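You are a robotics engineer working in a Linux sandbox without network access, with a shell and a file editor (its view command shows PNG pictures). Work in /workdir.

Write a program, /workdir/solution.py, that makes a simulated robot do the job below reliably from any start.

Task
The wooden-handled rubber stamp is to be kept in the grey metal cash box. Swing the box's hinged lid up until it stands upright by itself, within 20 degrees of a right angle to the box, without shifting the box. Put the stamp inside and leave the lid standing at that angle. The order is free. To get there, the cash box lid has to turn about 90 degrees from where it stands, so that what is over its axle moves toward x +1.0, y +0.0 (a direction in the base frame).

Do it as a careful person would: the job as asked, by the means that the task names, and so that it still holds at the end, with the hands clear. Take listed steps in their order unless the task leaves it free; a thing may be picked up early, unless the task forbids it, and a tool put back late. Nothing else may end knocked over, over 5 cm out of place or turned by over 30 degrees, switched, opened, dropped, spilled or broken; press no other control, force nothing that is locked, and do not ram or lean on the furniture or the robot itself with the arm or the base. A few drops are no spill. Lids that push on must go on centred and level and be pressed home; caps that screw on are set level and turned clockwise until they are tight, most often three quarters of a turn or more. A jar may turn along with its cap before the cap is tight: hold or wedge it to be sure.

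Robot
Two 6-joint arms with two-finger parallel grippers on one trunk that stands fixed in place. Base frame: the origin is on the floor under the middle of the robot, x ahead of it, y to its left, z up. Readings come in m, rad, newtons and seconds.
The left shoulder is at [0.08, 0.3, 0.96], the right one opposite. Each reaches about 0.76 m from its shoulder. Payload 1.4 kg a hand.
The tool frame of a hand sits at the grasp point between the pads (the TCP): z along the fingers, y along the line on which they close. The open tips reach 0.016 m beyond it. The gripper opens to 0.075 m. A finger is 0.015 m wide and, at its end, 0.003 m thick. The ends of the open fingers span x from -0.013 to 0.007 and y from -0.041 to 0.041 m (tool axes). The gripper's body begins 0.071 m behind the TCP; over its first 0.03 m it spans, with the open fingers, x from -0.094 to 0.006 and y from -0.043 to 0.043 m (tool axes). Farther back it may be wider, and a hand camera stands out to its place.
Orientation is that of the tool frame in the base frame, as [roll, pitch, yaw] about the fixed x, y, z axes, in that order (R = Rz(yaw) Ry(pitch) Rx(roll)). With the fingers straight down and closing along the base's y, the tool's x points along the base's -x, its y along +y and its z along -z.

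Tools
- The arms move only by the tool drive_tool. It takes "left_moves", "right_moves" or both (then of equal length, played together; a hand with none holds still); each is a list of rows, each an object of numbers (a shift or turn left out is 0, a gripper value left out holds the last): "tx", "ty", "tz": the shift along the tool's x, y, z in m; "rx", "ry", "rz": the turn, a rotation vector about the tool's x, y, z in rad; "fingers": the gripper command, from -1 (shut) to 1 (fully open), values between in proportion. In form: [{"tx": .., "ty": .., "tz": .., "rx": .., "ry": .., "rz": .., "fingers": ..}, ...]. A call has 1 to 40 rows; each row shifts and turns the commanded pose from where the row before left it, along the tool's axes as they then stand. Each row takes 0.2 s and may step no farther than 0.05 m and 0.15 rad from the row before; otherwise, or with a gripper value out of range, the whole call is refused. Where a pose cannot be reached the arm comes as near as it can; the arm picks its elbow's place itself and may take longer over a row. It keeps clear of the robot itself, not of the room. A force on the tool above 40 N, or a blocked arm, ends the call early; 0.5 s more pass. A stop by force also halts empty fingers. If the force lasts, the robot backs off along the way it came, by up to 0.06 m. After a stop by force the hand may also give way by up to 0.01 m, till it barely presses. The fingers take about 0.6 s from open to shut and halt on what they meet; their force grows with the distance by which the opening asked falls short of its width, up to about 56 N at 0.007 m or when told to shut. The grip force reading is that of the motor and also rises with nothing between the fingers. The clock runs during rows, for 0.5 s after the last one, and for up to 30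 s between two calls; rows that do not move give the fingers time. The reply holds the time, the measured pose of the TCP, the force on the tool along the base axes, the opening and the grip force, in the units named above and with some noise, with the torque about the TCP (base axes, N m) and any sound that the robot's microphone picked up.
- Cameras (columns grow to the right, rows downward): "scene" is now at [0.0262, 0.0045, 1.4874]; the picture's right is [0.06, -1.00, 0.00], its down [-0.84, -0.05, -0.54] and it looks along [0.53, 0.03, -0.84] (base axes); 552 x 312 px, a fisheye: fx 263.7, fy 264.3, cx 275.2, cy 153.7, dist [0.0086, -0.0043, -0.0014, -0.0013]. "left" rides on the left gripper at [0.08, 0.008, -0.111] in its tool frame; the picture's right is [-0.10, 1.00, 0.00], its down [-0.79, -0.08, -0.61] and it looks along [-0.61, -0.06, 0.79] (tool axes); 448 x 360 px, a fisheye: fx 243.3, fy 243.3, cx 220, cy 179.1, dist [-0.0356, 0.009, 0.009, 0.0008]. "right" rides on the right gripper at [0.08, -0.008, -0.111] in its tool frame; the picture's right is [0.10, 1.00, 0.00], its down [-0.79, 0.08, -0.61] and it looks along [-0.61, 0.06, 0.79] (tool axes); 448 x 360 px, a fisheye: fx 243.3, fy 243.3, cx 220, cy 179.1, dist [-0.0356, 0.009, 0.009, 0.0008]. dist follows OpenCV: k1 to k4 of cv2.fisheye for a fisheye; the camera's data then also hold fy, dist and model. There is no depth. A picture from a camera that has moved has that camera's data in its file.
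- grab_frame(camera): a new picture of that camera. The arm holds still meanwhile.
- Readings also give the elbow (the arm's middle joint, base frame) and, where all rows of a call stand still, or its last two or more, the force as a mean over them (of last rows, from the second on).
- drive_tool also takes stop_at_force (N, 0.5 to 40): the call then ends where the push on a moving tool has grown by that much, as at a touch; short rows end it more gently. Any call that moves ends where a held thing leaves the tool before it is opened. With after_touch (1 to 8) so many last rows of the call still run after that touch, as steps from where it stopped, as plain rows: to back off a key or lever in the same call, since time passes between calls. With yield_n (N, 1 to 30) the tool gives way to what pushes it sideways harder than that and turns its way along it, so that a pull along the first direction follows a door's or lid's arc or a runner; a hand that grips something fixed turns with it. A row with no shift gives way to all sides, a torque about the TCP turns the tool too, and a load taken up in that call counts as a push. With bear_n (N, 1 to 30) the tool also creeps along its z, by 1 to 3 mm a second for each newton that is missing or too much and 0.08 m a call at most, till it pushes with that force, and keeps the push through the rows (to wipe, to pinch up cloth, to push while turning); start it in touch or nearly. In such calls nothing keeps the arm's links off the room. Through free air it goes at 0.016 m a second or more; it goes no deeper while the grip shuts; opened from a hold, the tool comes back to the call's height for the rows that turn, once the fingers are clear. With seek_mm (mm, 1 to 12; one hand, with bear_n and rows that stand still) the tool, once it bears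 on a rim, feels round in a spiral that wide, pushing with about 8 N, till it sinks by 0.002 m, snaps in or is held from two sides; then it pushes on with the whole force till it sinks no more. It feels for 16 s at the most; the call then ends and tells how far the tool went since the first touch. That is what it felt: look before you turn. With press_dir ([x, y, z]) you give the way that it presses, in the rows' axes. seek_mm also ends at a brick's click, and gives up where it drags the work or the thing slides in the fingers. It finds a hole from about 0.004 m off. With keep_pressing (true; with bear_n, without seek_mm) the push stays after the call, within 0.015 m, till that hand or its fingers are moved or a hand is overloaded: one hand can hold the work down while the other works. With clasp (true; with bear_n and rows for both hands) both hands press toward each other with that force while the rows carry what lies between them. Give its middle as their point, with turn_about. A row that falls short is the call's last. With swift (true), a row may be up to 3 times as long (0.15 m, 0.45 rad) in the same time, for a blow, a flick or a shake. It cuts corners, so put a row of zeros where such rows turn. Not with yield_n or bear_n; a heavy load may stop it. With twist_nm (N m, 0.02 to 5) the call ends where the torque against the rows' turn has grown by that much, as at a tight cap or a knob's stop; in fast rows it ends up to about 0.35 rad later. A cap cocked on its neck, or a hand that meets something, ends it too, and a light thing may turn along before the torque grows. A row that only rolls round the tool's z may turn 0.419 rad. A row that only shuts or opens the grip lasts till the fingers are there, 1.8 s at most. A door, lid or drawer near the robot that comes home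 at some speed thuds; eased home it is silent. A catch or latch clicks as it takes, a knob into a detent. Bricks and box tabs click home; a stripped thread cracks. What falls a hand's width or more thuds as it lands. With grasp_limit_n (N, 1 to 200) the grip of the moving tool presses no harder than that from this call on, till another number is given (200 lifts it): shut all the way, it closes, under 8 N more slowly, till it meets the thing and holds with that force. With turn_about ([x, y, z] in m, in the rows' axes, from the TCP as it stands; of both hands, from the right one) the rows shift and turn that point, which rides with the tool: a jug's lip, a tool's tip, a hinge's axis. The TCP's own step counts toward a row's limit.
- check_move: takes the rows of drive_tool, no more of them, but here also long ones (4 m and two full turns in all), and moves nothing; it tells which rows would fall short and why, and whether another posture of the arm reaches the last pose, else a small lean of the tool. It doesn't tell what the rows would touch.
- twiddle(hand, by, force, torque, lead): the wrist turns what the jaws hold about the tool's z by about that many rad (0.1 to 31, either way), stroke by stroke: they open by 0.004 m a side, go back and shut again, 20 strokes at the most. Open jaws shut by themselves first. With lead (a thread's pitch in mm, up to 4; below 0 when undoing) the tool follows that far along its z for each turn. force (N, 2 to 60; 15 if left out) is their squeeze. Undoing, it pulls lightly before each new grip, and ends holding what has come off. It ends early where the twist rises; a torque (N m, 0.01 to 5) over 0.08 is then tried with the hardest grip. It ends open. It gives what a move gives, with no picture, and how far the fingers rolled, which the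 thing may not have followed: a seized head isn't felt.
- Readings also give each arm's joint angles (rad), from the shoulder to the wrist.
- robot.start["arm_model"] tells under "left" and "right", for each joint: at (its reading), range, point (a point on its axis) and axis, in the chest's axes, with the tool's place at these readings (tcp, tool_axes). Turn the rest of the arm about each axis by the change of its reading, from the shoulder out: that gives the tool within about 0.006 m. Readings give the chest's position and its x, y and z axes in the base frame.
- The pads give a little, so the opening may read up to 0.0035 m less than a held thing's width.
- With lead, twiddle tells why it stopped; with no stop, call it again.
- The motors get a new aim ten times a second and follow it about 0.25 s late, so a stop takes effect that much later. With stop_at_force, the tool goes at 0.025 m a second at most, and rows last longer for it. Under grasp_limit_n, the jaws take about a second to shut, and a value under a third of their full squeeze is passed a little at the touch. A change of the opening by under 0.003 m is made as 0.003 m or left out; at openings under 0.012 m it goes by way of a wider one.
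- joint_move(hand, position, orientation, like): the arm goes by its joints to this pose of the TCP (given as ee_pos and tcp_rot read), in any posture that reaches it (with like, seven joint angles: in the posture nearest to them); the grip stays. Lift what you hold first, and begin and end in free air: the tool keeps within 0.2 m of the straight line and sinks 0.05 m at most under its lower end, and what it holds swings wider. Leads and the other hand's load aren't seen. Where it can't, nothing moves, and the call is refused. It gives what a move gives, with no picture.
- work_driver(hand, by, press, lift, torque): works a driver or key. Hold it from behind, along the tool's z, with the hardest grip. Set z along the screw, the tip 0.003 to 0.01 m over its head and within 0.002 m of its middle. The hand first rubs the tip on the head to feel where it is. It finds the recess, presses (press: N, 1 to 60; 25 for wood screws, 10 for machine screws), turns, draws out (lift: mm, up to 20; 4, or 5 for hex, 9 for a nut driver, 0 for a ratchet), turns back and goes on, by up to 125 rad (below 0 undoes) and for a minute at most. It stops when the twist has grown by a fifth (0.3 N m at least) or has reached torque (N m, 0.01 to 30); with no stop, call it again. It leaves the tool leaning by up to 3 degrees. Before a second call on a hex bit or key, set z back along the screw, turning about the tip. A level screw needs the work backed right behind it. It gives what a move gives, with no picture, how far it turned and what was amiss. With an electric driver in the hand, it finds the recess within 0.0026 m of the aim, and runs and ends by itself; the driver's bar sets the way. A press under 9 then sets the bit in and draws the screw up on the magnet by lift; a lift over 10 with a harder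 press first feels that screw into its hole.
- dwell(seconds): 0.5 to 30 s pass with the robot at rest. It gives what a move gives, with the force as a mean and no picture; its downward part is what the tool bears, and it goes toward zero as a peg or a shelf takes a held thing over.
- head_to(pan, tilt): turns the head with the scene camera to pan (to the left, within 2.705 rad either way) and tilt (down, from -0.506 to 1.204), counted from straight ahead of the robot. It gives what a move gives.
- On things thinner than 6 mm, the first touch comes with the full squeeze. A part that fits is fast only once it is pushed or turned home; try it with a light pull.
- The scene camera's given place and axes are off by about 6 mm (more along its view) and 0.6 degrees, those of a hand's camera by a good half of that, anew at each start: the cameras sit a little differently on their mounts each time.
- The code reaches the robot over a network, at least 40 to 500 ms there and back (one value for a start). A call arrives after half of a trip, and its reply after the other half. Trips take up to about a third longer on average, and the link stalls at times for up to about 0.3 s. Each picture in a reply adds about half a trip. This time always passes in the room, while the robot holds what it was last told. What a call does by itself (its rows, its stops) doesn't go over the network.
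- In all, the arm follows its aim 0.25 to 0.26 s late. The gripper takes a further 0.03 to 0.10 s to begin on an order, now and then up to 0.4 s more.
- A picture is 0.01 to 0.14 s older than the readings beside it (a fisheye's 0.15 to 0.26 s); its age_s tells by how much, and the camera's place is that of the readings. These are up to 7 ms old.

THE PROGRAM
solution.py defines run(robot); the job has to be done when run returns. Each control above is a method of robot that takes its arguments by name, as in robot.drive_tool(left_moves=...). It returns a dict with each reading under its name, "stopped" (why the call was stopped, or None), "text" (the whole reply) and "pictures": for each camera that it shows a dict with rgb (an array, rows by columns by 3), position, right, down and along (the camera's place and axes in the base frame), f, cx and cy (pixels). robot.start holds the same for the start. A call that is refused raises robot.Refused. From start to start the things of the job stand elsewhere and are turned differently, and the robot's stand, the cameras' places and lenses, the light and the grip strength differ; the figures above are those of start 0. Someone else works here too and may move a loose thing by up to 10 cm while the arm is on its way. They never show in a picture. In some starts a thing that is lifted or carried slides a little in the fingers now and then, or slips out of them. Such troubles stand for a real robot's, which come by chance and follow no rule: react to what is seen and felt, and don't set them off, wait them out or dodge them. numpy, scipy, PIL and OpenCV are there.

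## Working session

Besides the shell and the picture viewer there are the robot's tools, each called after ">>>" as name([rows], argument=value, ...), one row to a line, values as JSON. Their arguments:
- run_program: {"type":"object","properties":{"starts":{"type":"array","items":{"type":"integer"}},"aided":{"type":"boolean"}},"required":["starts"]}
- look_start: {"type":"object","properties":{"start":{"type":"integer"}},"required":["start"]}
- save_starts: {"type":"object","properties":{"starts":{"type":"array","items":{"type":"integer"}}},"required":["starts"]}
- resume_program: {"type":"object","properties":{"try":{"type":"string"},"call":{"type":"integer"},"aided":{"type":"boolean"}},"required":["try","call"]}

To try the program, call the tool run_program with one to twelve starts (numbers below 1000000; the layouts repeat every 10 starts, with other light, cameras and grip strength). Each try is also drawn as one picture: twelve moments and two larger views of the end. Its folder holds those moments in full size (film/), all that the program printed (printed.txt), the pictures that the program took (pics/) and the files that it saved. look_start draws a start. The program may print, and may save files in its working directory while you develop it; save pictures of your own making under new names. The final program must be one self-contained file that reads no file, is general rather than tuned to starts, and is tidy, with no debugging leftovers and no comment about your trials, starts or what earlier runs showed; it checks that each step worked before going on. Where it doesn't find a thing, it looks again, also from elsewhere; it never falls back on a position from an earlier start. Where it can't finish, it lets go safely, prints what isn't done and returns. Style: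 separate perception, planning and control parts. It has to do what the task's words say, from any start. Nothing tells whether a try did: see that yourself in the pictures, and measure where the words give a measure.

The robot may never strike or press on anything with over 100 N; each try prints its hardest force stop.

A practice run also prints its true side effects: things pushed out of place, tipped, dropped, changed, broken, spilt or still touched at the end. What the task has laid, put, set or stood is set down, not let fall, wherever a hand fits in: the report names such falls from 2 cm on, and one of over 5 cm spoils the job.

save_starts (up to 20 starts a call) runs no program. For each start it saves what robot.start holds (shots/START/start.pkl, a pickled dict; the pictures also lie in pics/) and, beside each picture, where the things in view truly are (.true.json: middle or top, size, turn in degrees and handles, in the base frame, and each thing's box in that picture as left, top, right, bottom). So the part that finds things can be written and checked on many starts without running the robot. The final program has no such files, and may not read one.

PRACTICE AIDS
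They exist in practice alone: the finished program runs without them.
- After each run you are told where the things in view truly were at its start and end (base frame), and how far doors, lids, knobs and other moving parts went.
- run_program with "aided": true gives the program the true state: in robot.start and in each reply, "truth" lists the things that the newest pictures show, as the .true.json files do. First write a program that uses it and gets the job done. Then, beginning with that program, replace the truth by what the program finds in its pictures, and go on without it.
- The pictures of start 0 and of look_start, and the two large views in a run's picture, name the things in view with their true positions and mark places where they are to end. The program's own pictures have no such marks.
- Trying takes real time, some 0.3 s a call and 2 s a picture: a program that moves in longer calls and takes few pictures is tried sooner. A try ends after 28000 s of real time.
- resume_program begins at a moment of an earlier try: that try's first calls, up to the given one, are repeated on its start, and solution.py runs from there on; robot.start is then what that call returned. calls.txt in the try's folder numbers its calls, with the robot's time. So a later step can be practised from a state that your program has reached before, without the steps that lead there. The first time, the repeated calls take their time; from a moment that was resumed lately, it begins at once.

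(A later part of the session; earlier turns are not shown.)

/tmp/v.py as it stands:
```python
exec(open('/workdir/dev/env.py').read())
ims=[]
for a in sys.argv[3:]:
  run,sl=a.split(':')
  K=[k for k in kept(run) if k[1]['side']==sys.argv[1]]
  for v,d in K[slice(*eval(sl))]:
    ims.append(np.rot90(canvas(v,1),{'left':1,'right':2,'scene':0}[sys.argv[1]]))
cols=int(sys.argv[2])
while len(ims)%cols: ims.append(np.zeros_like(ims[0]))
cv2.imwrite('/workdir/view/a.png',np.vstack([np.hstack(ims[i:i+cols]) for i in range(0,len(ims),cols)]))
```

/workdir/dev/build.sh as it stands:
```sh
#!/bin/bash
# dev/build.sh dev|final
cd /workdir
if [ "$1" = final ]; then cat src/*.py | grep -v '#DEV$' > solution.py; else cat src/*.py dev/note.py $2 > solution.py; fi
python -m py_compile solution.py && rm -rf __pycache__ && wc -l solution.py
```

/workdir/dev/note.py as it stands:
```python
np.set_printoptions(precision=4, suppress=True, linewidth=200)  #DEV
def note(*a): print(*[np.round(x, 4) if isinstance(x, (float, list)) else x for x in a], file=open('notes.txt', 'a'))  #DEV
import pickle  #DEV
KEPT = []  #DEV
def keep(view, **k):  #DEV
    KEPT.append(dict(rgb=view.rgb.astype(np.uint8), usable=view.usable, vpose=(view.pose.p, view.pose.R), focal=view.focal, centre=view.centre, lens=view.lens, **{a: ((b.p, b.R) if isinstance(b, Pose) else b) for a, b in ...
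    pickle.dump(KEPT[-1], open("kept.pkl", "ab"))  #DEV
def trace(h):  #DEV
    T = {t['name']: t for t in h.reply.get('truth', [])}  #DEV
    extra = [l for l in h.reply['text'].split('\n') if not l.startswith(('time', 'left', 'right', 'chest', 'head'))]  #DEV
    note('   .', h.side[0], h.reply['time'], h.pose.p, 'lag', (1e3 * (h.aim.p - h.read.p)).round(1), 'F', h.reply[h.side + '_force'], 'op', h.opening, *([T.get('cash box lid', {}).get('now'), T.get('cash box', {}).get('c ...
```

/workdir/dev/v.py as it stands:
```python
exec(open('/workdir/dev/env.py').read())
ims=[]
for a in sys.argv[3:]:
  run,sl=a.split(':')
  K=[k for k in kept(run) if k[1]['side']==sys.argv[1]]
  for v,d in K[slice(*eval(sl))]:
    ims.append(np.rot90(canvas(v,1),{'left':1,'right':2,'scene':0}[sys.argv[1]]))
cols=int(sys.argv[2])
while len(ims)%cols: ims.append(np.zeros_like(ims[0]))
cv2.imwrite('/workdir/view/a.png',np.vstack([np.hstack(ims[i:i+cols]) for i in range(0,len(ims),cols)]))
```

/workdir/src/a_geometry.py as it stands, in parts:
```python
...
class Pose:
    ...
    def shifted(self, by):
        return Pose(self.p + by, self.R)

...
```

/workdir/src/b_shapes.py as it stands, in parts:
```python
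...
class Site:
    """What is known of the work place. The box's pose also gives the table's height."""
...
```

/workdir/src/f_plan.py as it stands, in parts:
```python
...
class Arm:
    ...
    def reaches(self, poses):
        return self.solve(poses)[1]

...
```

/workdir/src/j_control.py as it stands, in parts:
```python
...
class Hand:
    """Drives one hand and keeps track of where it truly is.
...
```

```bash
cd /workdir && echo == 38; grep -A300 TROUBLE runs/012_start38/notes.txt | grep -v -e '^fit supp' -e '^box parts' -e '^accept' | cut -c1-175 | head -52; echo == 36; grep -A300 TROUBLE runs/012_start36/notes.txt | grep -e '^grip' -e TROUBLE -e '^spot' -e '^stamp' -e SLID| cut -c1-120 | head -8; echo == 32;  grep -B4 -A3 TROUBLE runs/012_start32/notes.txt | head -8 | cut -c1-180
```

```text
== 38
TROUBLE the fingers are empty
route (0, 0) (0, 0) 32
   . r 154.9 [ 0.3026 -0.3241  0.9293] lag [-2.7  4.1 46. ] F [1.8 0.6 2. ] op 0.0672 105.0 [0.55  0.05  0.786] -90.0 [ 0.486 -0.164  0.776] 105.0 89
box [0.5624 0.0472 0.7562] 0.1125 105.0
search [0.8572 0.6192] [34.401  18.3953]
stamp [ 0.5384 -0.1578  0.7674] [ 0.0127 -0.9998  0.0169] coins [ 0.0141 -0.0612  0.0093  0.0151 -0.0215  0.05   -0.0257 -0.0303]
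   . r 173.5 [ 0.302  -0.3246  0.9288] lag [-2.1  4.6 46.5] F [2.4 0.4 1.1] op 0.075 105.0 [0.55  0.05  0.786] -90.0 [ 0.486 -0.164  0.776] 105.0 89
route (0, 0) (0, 0) 13
   . r 177.5 [ 0.484  -0.1072  0.9033] lag [-1.3  4.3 42.9] F [-3.  0.  0.] op 0.075 105.0 [0.55  0.05  0.786] -90.0 [ 0.486 -0.164  0.776] 105.0 89
locate [ 11.6433  -7.6687 -11.1565] [2.2404 2.7628 0.0357]
grip [0.    0.    0.061] 10 [-0.002  0.     0.01 ] 0.049
route (0, 0) (0, 0) 12
   . r 188.5 [ 0.4696 -0.1728  0.8151] lag [-4.2  1.  41.9] F [-2.9  0.1  0.4] op 0.075 105.0 [0.55  0.05  0.786] -90.0 [ 0.486 -0.164  0.776] 105.0 89
search [0.9476] [18.1468]
   . r 192.8 [ 0.4695 -0.1731  0.8235] lag [-4.1  1.3 42. ] F [-3.9 -0.8  0.7] op 0.049 105.0 [0.55  0.05  0.786] -90.0 [ 0.486 -0.164  0.776] 105.0 89
   . r 194.2 [ 0.4709 -0.1725  0.8198] lag [-6.2  0.2 39.1] F [-0.4  0.2  1.9] op 0.049 105.0 [0.55  0.05  0.786] -90.0 [ 0.486 -0.164  0.776] 105.0 89
track 0.9502 [-0.4959  0.2951  1.2768] [-0.0432  0.8648 -0.0745]
miss 0.035 [ 3.3768 -1.7384 36.0789]
   . r 196.8 [ 0.4727 -0.1732  0.7989] lag [-7.2 -0.3 38.4] F [0.3 0.6 1.8] op 0.049 105.0 [0.55  0.05  0.786] -90.0 [ 0.486 -0.164  0.776] 105.0 89
track 0.9511 [ 0.4029 -0.5793 -0.0124] [ 0.4515  0.2897 -0.033 ]
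miss 0.015 [ 0.8297 -1.3783 15.6092]
   . r 199.2 [ 0.4742 -0.175   0.7831] lag [-6.7  0.1 39.1] F [-4.8 -0.4  1.8] op 0.049 105.0 [0.55  0.05  0.786] -90.0 [ 0.486 -0.164  0.776] 105.0 89
track 0.9506 [-1.1563 -0.1767  1.2928] [-0.1308  1.1566  0.2504]
miss 0 [ 0.2735  0.2249 -2.0761]
   . r 201.8 [ 0.4746 -0.1751  0.7831] lag [-7.1  0.2 39.1] F [-0.8  1.8  1.3] op 0.03 105.0 [0.55  0.05  0.786] -90.0 [ 0.486 -0.163  0.776] 105.0 89
slid? 0.9582 0.962 [-0.0879  0.6173  0.1766] [-0.0646  0.1869 -0.5016]
   . r 204.9 [ 0.4757 -0.177   0.806 ] lag [-1.1  1.9 52.1] F [ 7.4  2.9 -1.7] op 0.0299 105.0 [0.55  0.05  0.786] -90.0 [ 0.487 -0.165  0.797] 105.0 89
slid? 0.9639 0.9664 [ 1.3071  0.3106 -1.6962] [-0.3466 -1.5737 -0.5413]
spot 2.7149 [-0.0047 -0.0142  0.0197] 0.049
route (0.04, 0.04) (0, 0) 24
   . r 213.5 [ 0.5207 -0.0531  0.8081] lag [ 1.3 32.5 46. ] F [-4.7 -6.8 -0.2] op 0.0299 105.0 [0.565 0.132 0.786] -104.0 [ 0.525 -0.035  0.798] 145.0 85
slid? 0.9588 0.9708 [ 0.9053  0.9668 -1.9275] [-1.2797 -2.8172 -1.1588]
   . r 226.1 [ 0.5198 -0.0222  0.8643] lag [-7.   2.2 34.9] F [-1.4 -1.8  0. ] op 0.0298 105.0 [0.565 0.132 0.786] -104.0 [ 0.511 -0.01   0.838] 145.0 84
slid? 0.9648 0.9743 [ 0.1452  0.7857 -0.9586] [ 0.5272 -0.1899 -1.2235]
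locate [ 24.8008 -84.2761 -15.3006] [  2.836    5.399  -15.2125]
   . r 239.8 [ 0.5185 -0.0211  0.8342] lag [-2.   7.2 53.8] F [7.  5.1 0.1] op 0.0297 105.0 [0.565 0.132 0.786] -104.0 [0.515 0.072 0.838] 131.0 99
lower 0.0513 0.0 [-3.273  -0.2506 56.0721]
   . r 241.9 [ 0.5272 -0.0149  0.8371] lag [-7.8  1.1 27.8] F [-6.4 -4.4  1.1] op 0.0297 105.0 [0.565 0.132 0.786] -104.0 [0.502 0.063 0.809] 131.0 92
lower 0.0541 0.0 [ 5.3182  5.9237 57.2482]
   . r 243.8 [ 0.5117 -0.0273  0.7783] lag [ 2.4  7.5 58.5] F [12.4 10.3 -2. ] op 0.0297 105.0 [0.565 0.132 0.786] -104.0 [0.518 0.076 0.8  ] 131.0 97
slid? 0.9189 0.956 [ 0.1725 -0.2479  3.761 ] [-6.7605  1.8174 -2.3096]
lower -0.0062 0.0 [-10.5788  -6.7751  -6.328 ]
   . r 246.7 [ 0.5185 -0.0176  0.791 ] lag [-4.4 -2.2 45.8] F [ 7.6  5.6 -0.7] op 0.0486 105.0 [0.565 0.132 0.786] -104.0 [0.514 0.068 0.78 ] 124.0 92
   . r 248.5 [ 0.515  -0.0233  0.8155] lag [-1.3  2.7 49.7] F [ 3.6  3.4 -0.9] op 0.0487 105.0 [0.565 0.132 0.786] -104.0 [0.514 0.068 0.78 ] 124.0 92
route (0, 0) (0, 0) 28
   . r 255.6 [ 0.3024 -0.3238  0.929 ] lag [-2.5  3.8 47.2] F [1.1 1.6 1.5] op 0.0487 105.0 [0.562 0.125 0.786] -103.0 [0.513 0.061 0.78 ] 125.0 92
box [0.5753 0.123  0.7558] -12.749 105.0
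search [0.7799 0.6206] [35.5966 17.2377]
stamp [0.564  0.0838 0.7688] [ 0.0185 -0.9996 -0.0231] coins [ 0.0141 -0.0612  0.0093  0.0151 -0.0215  0.05   -0.0257 -0.0303]
== 36
TROUBLE the fingers are empty
stamp [ 0.7253 -0.1385  0.7671] [-0.0292 -0.9992  0.0275] coins [ 0.0108  0.0139  0.0147 -0.062  -0.021   0.0489 -0.026 
grip [-0.023  0.     0.01 ] 45 [-0.002  0.     0.01 ] 0.0465
spot 2.5738 [ 0.0361 -0.0192  0.0198] 0.0565
SLID [-1.8045 -1.886  13.9082] [-0.0018 -0.9987  0.0517]
TROUBLE there is no clear way for the hand
stamp [ 0.7307 -0.1402  0.7657] [ 0.0137 -0.9997  0.0177] coins [ 0.0108  0.0139  0.0147 -0.062  -0.021   0.0489 -0.026 
TROUBLE neither hand can take the stamp into the box
== 32
   . r 126.7 [ 0.4983 -0.0998  0.8791] lag [1.3 3.6 9.4] F [ 2.4 -0.8 -2.2] op 0.0694 105.0 [0.5   0.15  0.786] -90.0 [ 0.175 -0.086  0.074] -29.0 127 heard: thud
   . r 128.3 [ 0.4987 -0.0984  0.8807] lag [0.9 2.2 7.8] F [-0.4 -0.9 -1.4] op 0.0 105.0 [0.5   0.15  0.786] -90.0 [ 0.17  -0.118  0.061] -86.0 89
   . r 129.9 [ 0.4986 -0.098   0.881 ] lag [1.  1.8 7.5] F [ 1.6  0.3 -2. ] op 0.067 105.0 [0.5   0.15  0.786] -90.0 [ 0.17  -0.118  0.061] -86.0 89
   . r 132.0 [ 0.4889 -0.1037  0.9438] lag [ 1.4 -0.7  9.2] F [ 3.4  1.5 -2.2] op 0.067 105.0 [0.5   0.15  0.786] -90.0 [ 0.17  -0.118  0.061] -86.0 89
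TROUBLE the fingers are empty
route (0, 0) (0, 0) 15
   . r 135.8 [ 0.3032 -0.3197  0.9752] lag [-3.2 -0.4  0.5] F [3.7 0.3 1.7] op 0.067 105.0 [0.5   0.15  0.786] -90.0 [ 0.17  -0.118  0.061] -86.0 89
fit supports [0.8929]
```

```bash
cd /workdir && python dev/v.py right 4 012_start38:-8,99
```

```text
(no output)
```

View /workdir/view/a.png

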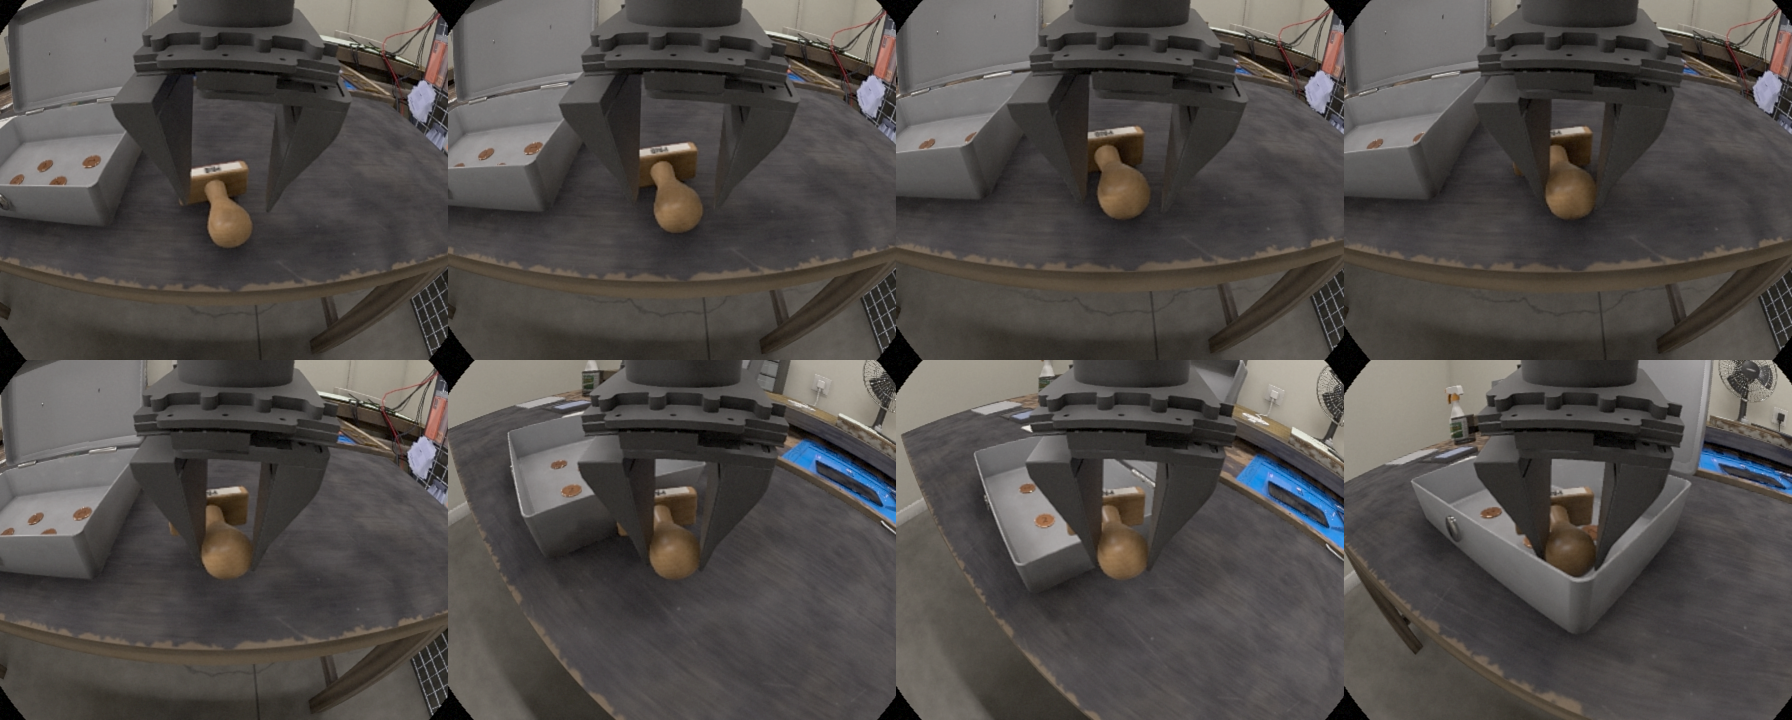

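```bash
cd /workdir && grep -B9 -m1 TROUBLE runs/012_start38/notes.txt | sed 's/105.0 \[[^]]*\] -90.0//' | cut -c1-330; grep -n -i -e stop -e short -e reach runs/012_start38/calls.txt | head; sed -n 56,66p runs/012_start38/calls.txt | cut -c1-200; for s in 30 31 34 36; do grep -B2 -A2 -m1 TROUBLE runs/012_start$s/notes.txt | grep ' \. r' | cut -c1-70; done; grep -h ' \. [lr] ' runs/01[12]*/notes.txt | sed 's/.* op //' | grep '[a-df-z]' | grep -v None | cut -c60-250 | sort | uniq -c | sort -rn | head
```

```text
slid? 0.861 0.9688 [-0.8993  0.25   -3.3659] [ 0.6174 -1.559  -1.6041]
SLID [0.8887 0.4634 1.8364] [-0.0007  0.0002  1.    ]
   . r 135.5 [ 0.6118 -0.1579  0.8783] lag [ 3.6  1.3 15. ] F [-0.2  0.1 -2.9] op 0.0293  [ 0.597 -0.149  0.859] 138.0 2
slid? 0.9764 0.9823 [-1.1058 -0.576   0.3278] [ 0.3908 -0.5459 -0.158 ]
   . r 139.2 [ 0.5727 -0.1397  0.8899] lag [ 0.5  0.3 -1.6] F [-11.8  -6.7  -3.5] op 0.0293  [ 0.546 -0.146  0.873] 139.0 32
   . r 141.1 [ 0.5738 -0.139   0.8925] lag [-0.6 -0.4 -4.2] F [-7.2 -3.4 -2.4] op 0.0693  [ 0.486 -0.164  0.776] 105.0 89
   . r 143.2 [ 0.5739 -0.1397  0.8848] lag [-0.7  0.3  3.5] F [5.4 1.9 0.9] op 0.0  [ 0.486 -0.164  0.776] 105.0 89
   . r 145.2 [ 0.5724 -0.1404  0.8799] lag [0.8 1.  8.4] F [7.2 3.5 0.3] op 0.0672  [ 0.486 -0.164  0.776] 105.0 89
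   . r 147.1 [ 0.5691 -0.1398  0.9106] lag [-3.5  4.2 42.5] F [-7.2 -4.  -1.8] op 0.0672  [ 0.486 -0.164  0.776] 105.0 89
TROUBLE the fingers are empty
56 143.2 s drive_tool
57 145.2 s drive_tool
58 147.1 s drive_tool
59 154.9 s drive_tool
60 156.3 s head_to
61 157.8 s dwell
62 158.2 s grab_frame
63 173.5 s drive_tool
64 177.5 s drive_tool
65 178.0 s grab_frame
66 188.5 s drive_tool
   . r 122.4 [ 0.6868 -0.1039  0.901 ] lag [ 0.6  1.  -2.9] F [-0.9 -0
   . r 124.7 [ 0.6714 -0.1072  0.9546] lag [ 0.1  1.5 14.2] F [ 3.   0
   . r 130.8 [ 0.3033 -0.3197  0.9921] lag [-3.4 -0.3 -0.9] F [2.5 0.7
   . r 131.3 [ 0.6008 -0.1442  0.8877] lag [ 0.1 -0.1 -2.4] F [-0.8 -0
   . r 133.8 [ 0.5915 -0.1485  0.9454] lag [-0.9 -1.3 13.6] F [13.6  3
   . r 140.2 [ 0.3044 -0.3187  0.9763] lag [-4.5 -1.4 -1.3] F [2.5 0.2
   . r 121.7 [ 0.655  -0.1831  0.8906] lag [-0.2  0.8 -4.6] F [-7.5 -2
   . r 123.9 [ 0.6442 -0.1851  0.9666] lag [-0.6  1.2 -4.6] F [-14.7  
   . r 130.2 [ 0.3023 -0.3226  0.9781] lag [-2.1  2.6 -1.6] F [2.2 0.6
   . r 133.8 [ 0.6864 -0.1698  0.8804] lag [ 0.8  4.8 -0.5] F [-1.3  0
   . r 135.9 [ 0.6718 -0.1742  0.9396] lag [ 1.3 -1.   9.7] F [11.9  2
   . r 142.4 [ 0.304  -0.318   0.9723] lag [-4.2 -2.1 -1.2] F [3.1 0.8
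      1 4] -29.0 127 heard: thud
```

```bash
cd /workdir && cat > /tmp/hook.py <<'EOF'
def run(robot):
    h = Hand(robot, 'right', Site())
    up = h.read.R.T @ Z
    rows = [dict(zip(('tx','ty','tz'), (0.012*up).tolist()))]*8
    r = robot.check_move(right_moves=rows); print({k: v for k, v in r.items()})
    print(h.read.p, h.arm.reaches([h.read.shifted(z*Z) for z in np.arange(9)*.012]))
    r = robot.drive_tool(right_moves=rows+[{'tx':0}]); print([l for l in r['text'].split('\n') if not l.startswith(('left','chest','head'))], r['stopped'], [k for k in r if not k.startswith('left')])
    r = robot.drive_tool(right_moves=[dict(zip(('tx','ty','tz'), (-0.012*up).tolist()))]*3+[{'tx':0}]); print(r['right_ee_pos'])
EOF
dev/build.sh dev /tmp/hook.py
```

```text
1610 solution.py
```

>>> resume_program(try="012_start38", call=57, aided=true)

```text
start 38: the program ran to its end; ended at 150 s after 4 calls; force stops 0; side effects: stamp was dropped, not set down; rubber stamp was let fall 10 cm into its place; picture: runs/013_start38/film.png
truly, at the start (base frame, m): cash box lid middle [0.548, 0.05, 0.836], turned to -0.0 degrees (shut 0.0, open 105.0); rubber stamp middle [0.601, -0.148, 0.799], turned 138.0 degrees; cash box middle [0.55, 0.05, 0.786], turned -90.0 degrees; job card middle [0.745, 0.4, 0.76], turned -90.0 degrees; phone main board middle [0.79, 0.16, 0.761], turned -78.0 degrees
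truly, at the end (base frame, m): cash box lid middle [0.68, 0.05, 0.894], turned to 105.0 degrees (shut 0.0, open 105.0); rubber stamp middle [0.486, -0.164, 0.776], turned 105.0 degrees; cash box middle [0.55, 0.05, 0.786], turned -90.0 degrees; coin middle [0.565, -0.01, 0.765], turned 30.0 degrees; coin middle [0.525, 0.02, 0.765], turned -10.0 degrees; coin middle [0.56, 0.065, 0.765], turned -50.0 degrees; coin middle [0.53, 0.1, 0.765], turned -90.0 degrees; phone main board middle [0.79, 0.16, 0.761], turned -78.0 degrees; opened phone middle [0.938, -0.171, 0.768], turned -78.0 degrees
truly, parts that move: cash box lid turns from 0 (shut) to 105 (open) degrees: -0 at the start, -0 to 105 on the way, 105 at the end
; it does with the tool turned by [0.209, -0.105, 0.105] rad about the base axes)", 'truth': [{'name': 'cash box lid', 'centre': [0.68, 0.05, 0.894], 'handles': [[0.687, 0.05, 0.98]], 'moves': 'turns', 'axis': [0.0, 1.0, 0.0], 'pivot': [0.636, 0.05, 0.814], 'now': 105.0, 'shut_open': [0.0, 105.0]}, {'name': 'rubber stamp', 'centre': [0.486, -0.164, 0.776], 'size': [0.062, 0.032, 0.078], 'yaw': 105.0, 'tilt': 89, 'foot_top_z': [0.759, 0.792], 'handles': [[0.465, -0.169, 0.776]]}, {'name': 'cash box', 'centre': [0.55, 0.05, 0.786], 'size': [0.25, 0.168, 0.053], 'yaw': -90.0, 'tilt': 0, 'foot_top_z': [0.76, 0.813]}, {'name': 'coin', 'centre': [0.565, -0.01, 0.765], 'size': [0.024, 0.024, 0.002], 'yaw': 30.0, 'tilt': 0, 'foot_top_z': [0.764, 0.766]}, {'name': 'coin', 'centre': [0.525, 0.02, 0.765], 'size': [0.024, 0.024, 0.002], 'yaw': -10.0, 'tilt': 0, 'foot_top_z': [0.764, 0.766]}, {'name': 'coin', 'centre': [0.56, 0.065, 0.765], 'size': [0.024, 0.024, 0.002], 'yaw': -50.0, 'tilt': 0, 'foot_top_z': [0.764, 0.766]}, {'name': 'coin', 'centre': [0.53, 0.1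, 0.765], 'size': [0.024, 0.024, 0.002], 'yaw': -90.0, 'tilt': 0, 'foot_top_z': [0.764, 0.766]}, {'name': 'phone main board', 'centre': [0.79, 0.16, 0.761], 'size': [0.06, 0.044, 0.002], 'yaw': -78.0, 'tilt': 0, 'foot_top_z': [0.76, 0.762]}, {'name': 'opened phone', 'centre': [0.938, -0.171, 0.768], 'size': [0.164, 0.076, 0.007], 'yaw': -78.0, 'tilt': 179, 'foot_top_z': [0.764, 0.773]}], 'pictures': {}}
[ 0.5607 -0.1321  0.8889] [ True  True False False False False False False False]
['time: 147.9', 'right_ee_pos: [0.5602, -0.132, 0.9247]', 'right_tcp_rot: [-2.817, 0.323, -2.745]', 'right_force: [-6.2, -2.9, -1.0]', 'right_ft_torque: [0.05, -0.11, 0.0]', 'right_opening: 0.0672', 'right_gripper_force: 0.0', 'right_joint angles: [0.426, 1.117, 0.0, 0.36, 1.353, 1.904, 0.03]', 'right_elbow: [0.294, -0.1941, 1.0759]', "right hand out of reach, approached as far as the arm can: row 3 (row 3: the arm can't take that pose from this posture; short by 0.012 m and 0.0 rad)", "right joints allow a turn about the tool's z of: [0.349, -0.524]"] None ['stopped', 'text', 'time', 'right_ee_pos', 'right_tcp_rot', 'right_force', 'right_ft_torque', 'right_opening', 'right_gripper_force', 'right_joint angles', 'right_elbow', 'right hand out of reach, approached as far as the arm can', "right joints allow a turn about the tool's z of", 'chest position', 'chest axes', 'head pan, tilt', 'truth', 'pictures']
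[0.5544, -0.1342, 0.8678]
```

```bash
cd /workdir && head -c 1200 runs/013_start38/printed.txt; echo; grep -A40 -m1 TROUBLE runs/012_start36/notes.txt | tail -14 | sed 's/105.0 \[[^]]*\] -90.0//' | cut -c1-150; for s in 30 31 34; do echo == $s;  grep -A300 TROUBLE runs/012_start$s/notes.txt | grep -e '^grip' -e '^spot' -e SLID ; grep -A300 TROUBLE runs/012_start$s/notes.txt | grep -A99 -m1 '^slid' | grep ' \. r' | sed 's/105.0 \[[^]]*\] -90.0//; s/F \[[^]]*\]//' | cut -c1-150; done
```

```text
{'stopped': None, 'text': "right hand would fall short: row 2, 3, 4, 5, 6, 7, 8 (row 2: the arm can't take that pose from this posture; short by 0.005 m and 0.0 rad; no clear posture reaches the last pose from here; it does with the tool turned by [0.209, -0.105, 0.105] rad about the base axes)", 'right hand would fall short': "row 2, 3, 4, 5, 6, 7, 8 (row 2: the arm can't take that pose from this posture; short by 0.005 m and 0.0 rad; no clear posture reaches the last pose from here; it does with the tool turned by [0.209, -0.105, 0.105] rad about the base axes)", 'truth': [{'name': 'cash box lid', 'centre': [0.68, 0.05, 0.894], 'handles': [[0.687, 0.05, 0.98]], 'moves': 'turns', 'axis': [0.0, 1.0, 0.0], 'pivot': [0.636, 0.05, 0.814], 'now': 105.0, 'shut_open': [0.0, 105.0]}, {'name': 'rubber stamp', 'centre': [0.486, -0.164, 0.776], 'size': [0.062, 0.032, 0.078], 'yaw': 105.0, 'tilt': 89, 'foot_top_z': [0.759, 0.792], 'handles': [[0.465, -0.169, 0.776]]}, {'name': 'cash box', 'centre': [0.55, 0.05, 0.786], 'size': [0.25, 0.168, 0.053], 'yaw': -90.0, 'tilt': 0, 'foot_top_z': [0.76, 0.813]}, {'name': 'coin', 'centre': [0.565, -0.01, 0.765], 'size': [0.024, 0.024, 0.002], 'yaw': 30.
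accept [ 0.7194 -0.1422  0.7683] -0.0013
miss 0.015 [ 4.2407 -0.8606 12.0136]
   . r 180.3 [ 0.6879 -0.1331  0.7724] lag [-1.1 -1.4 -5. ] F [-8.7 -3.5  0.2] op 0.047  [ 0.713 -0.095  0.776] 0.0 89
track 0.805 [-2.9557  1.6425  2.7076] [5.257  1.5698 5.1943]
accept [ 0.7219 -0.1402  0.7673] 0.0019
miss 0 [-0.7555  0.5297  1.805 ]
   . r 182.1 [ 0.6889 -0.1329  0.775 ] lag [-2.1 -1.6 -5.6] F [-8.2 -2.   0.3] op 0.0163  [ 0.713 -0.098  0.776] 2.0 88
slid? 0.7748 0.8334 [ 3.4834 -1.215  -2.9921] [-0.4864  4.0981 -1.1047]
   . r 185.4 [ 0.6848 -0.1331  0.8375] lag [ 4.1  0.2 11.9] F [ 8.3  2.5 -1.1] op 0.0163  [ 0.708 -0.099  0.836] 2.0 88
slid? 0.7059 0.7856 [-6.9541  0.2375 -2.5767] [-2.7757 -6.5409  6.3765]
spot 2.5738 [ 0.0361 -0.0192  0.0198] 0.0565
   . r 189.6 [ 0.6835 -0.1332  0.846 ] lag [1.3 0.1 4.7] F [6.9 2.6 0.7] op 0.016  [ 0.707 -0.1    0.844] 2.0 88
slid? 0.7 0.8073 [-3.6344 -0.4533 -2.5166] [-0.9329 -1.942   4.6443]
SLID [-1.8045 -1.886  13.9082] [-0.0018 -0.9987  0.0517]
== 30
grip [0.023 0.    0.01 ] 55 [-0.002  0.     0.   ] 0.0465
grip [0.    0.    0.061] 40 [-0.002  0.     0.01 ] 0.067
spot 3.6799 [ 0.0366 -0.0286  0.0197] 0.049
   . r 197.1 [ 0.6227 -0.1989  0.8522] lag [ 5.1  0.3 17.4]  op 0.0294  [ 0.629 -0.191  0.831] -29.0 88
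   . r 203.4 [0.5799 0.0499 0.8695] lag [2.  1.3 0.1]  op 0.0294  [0.596 0.052 0.851] -62.0 90
   . r 208.9 [0.5833 0.0519 0.8476] lag [ 1.3  0.7 -3.6]  op 0.0294  [0.598 0.052 0.829] -62.0 88
   . r 211.2 [0.5825 0.0515 0.8227] lag [ 1.1  0.4 -3.7]  op 0.0294  [0.598 0.051 0.804] -62.0 88
   . r 212.7 [0.5823 0.0513 0.8049] lag [ 1.1  0.5 -5.7]  op 0.0294  [0.598 0.051 0.787] -62.0 88
   . r 213.8 [0.583  0.0514 0.8006] lag [ 0.4  0.4 -6.4]  op 0.0294  [0.598 0.052 0.783] -62.0 88
   . r 214.9 [0.5845 0.0528 0.7983] lag [-1.8 -1.1 -9.2]  op 0.0294  [0.6   0.053 0.781] -62.0 89
   . r 215.9 [0.5884 0.0545 0.7961] lag [ -8.   -4.3 -13. ]  op 0.0294  [0.604 0.055 0.78 ] -62.0 90
   . r 217.4 [0.5865 0.0535 0.7937] lag [ -6.1  -3.3 -10.6]  op 0.0486  [0.605 0.055 0.78 ] -63.0 89
   . r 219.7 [0.5741 0.0452 0.8521] lag [ 1.3  2.6 12.2]  op 0.0486  [0.605 0.055 0.78 ] -63.0 89
   . r 225.9 [ 0.3032 -0.3204  0.9907] lag [-3.3  0.4  0.5]  op 0.0486  [0.605 0.055 0.78 ] -63.0 89
== 31
grip [0.018 0.    0.01 ] 55 [-0.002  0.     0.   ] 0.067
spot 2.3714 [ 0.0063 -0.0276  0.04  ] 0.067
   . r 194.9 [ 0.5129 -0.152   0.8697] lag [ 4.9  0.7 10.3]  op 0.0291  [ 0.493 -0.16   0.847] -167.0 107
   . r 201.9 [0.588  0.1108 0.8792] lag [0.9 2.7 0.6]  op 0.0289  [0.569 0.095 0.85 ] -145.0 110
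   . r 207.3 [0.5868 0.1135 0.847 ] lag [ 3.   2.7 -0.6]  op 0.0289  [0.572 0.098 0.827] -146.0 109
   . r 210.0 [0.5895 0.1154 0.8255] lag [ 2.5  0.7 -4.2]  op 0.0289  [0.574 0.1   0.805] -146.0 110
   . r 211.3 [0.591  0.1157 0.8166] lag [ 0.6 -1.5 -7.8]  op 0.0289  [0.576 0.102 0.796] -146.0 110
   . r 212.5 [0.5888 0.1137 0.8071] lag [ 0.7 -1.9 -3.5]  op 0.0289  [0.574 0.1   0.787] -147.0 110
   . r 213.6 [0.5894 0.1137 0.8076] lag [ 0.2 -2.2 -9.2]  op 0.0289  [0.574 0.1   0.787] -147.0 110
   . r 215.2 [0.5896 0.1134 0.8071] lag [ 0.  -1.9 -8.7]  op 0.0668  [0.575 0.099 0.786] -145.0 108
   . r 217.5 [0.5766 0.1044 0.8653] lag [-0.7 -0.6  7.7]  op 0.0668  [0.575 0.099 0.786] -145.0 108
   . r 223.1 [ 0.3052 -0.319   0.9752] lag [-5.3 -1.1  0. ]  op 0.0668  [0.575 0.099 0.786] -145.0 108
== 34
grip [0.    0.    0.061] 35 [-0.002  0.     0.01 ] 0.067
spot 3.32 [ 0.0315 -0.0325  0.0197] 0.057
   . r 174.7 [ 0.6259 -0.307   0.8403] lag [ 3.4 -0.5 14.3]  op 0.0294  [ 0.632 -0.299  0.833] -95.0 87
   . r 183.0 [0.5832 0.0454 0.8406] lag [ 1.   2.3 14. ]  op 0.0294  [0.591 0.047 0.833] -70.0 87
   . r 186.6 [0.5858 0.0475 0.8281] lag [-0.3  2.5 -1.4]  op 0.0294  [0.596 0.053 0.825] -70.0 88
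   . r 188.2 [0.586  0.0484 0.8077] lag [-2.   1.6 -6. ]  op 0.0294  [0.597 0.054 0.805] -71.0 89
   . r 189.7 [0.5842 0.0475 0.7863] lag [-1.9  1.6 -4.7]  op 0.0294  [0.595 0.053 0.784] -70.0 89
   . r 190.8 [0.585  0.0477 0.7835] lag [-2.7  1.4 -7. ]  op 0.0294  [0.596 0.054 0.781] -71.0 89
   . r 191.8 [0.5869 0.0499 0.7831] lag [ -5.3  -1.  -11.9]  op 0.0294  [0.599 0.056 0.781] -71.0 90
   . r 193.3 [0.586  0.049  0.7793] lag [-4.4 -0.1 -8.1]  op 0.0576  [0.599 0.056 0.78 ] -70.0 91
   . r 195.5 [0.5743 0.0418 0.8361] lag [ 0.8  3.1 14.4]  op 0.0576  [0.599 0.056 0.78 ] -70.0 91
   . r 201.9 [ 0.3025 -0.3189  0.9778] lag [-2.3 -1.1 -1.8]  op 0.0576  [0.599 0.056 0.78 ] -70.0 91
```

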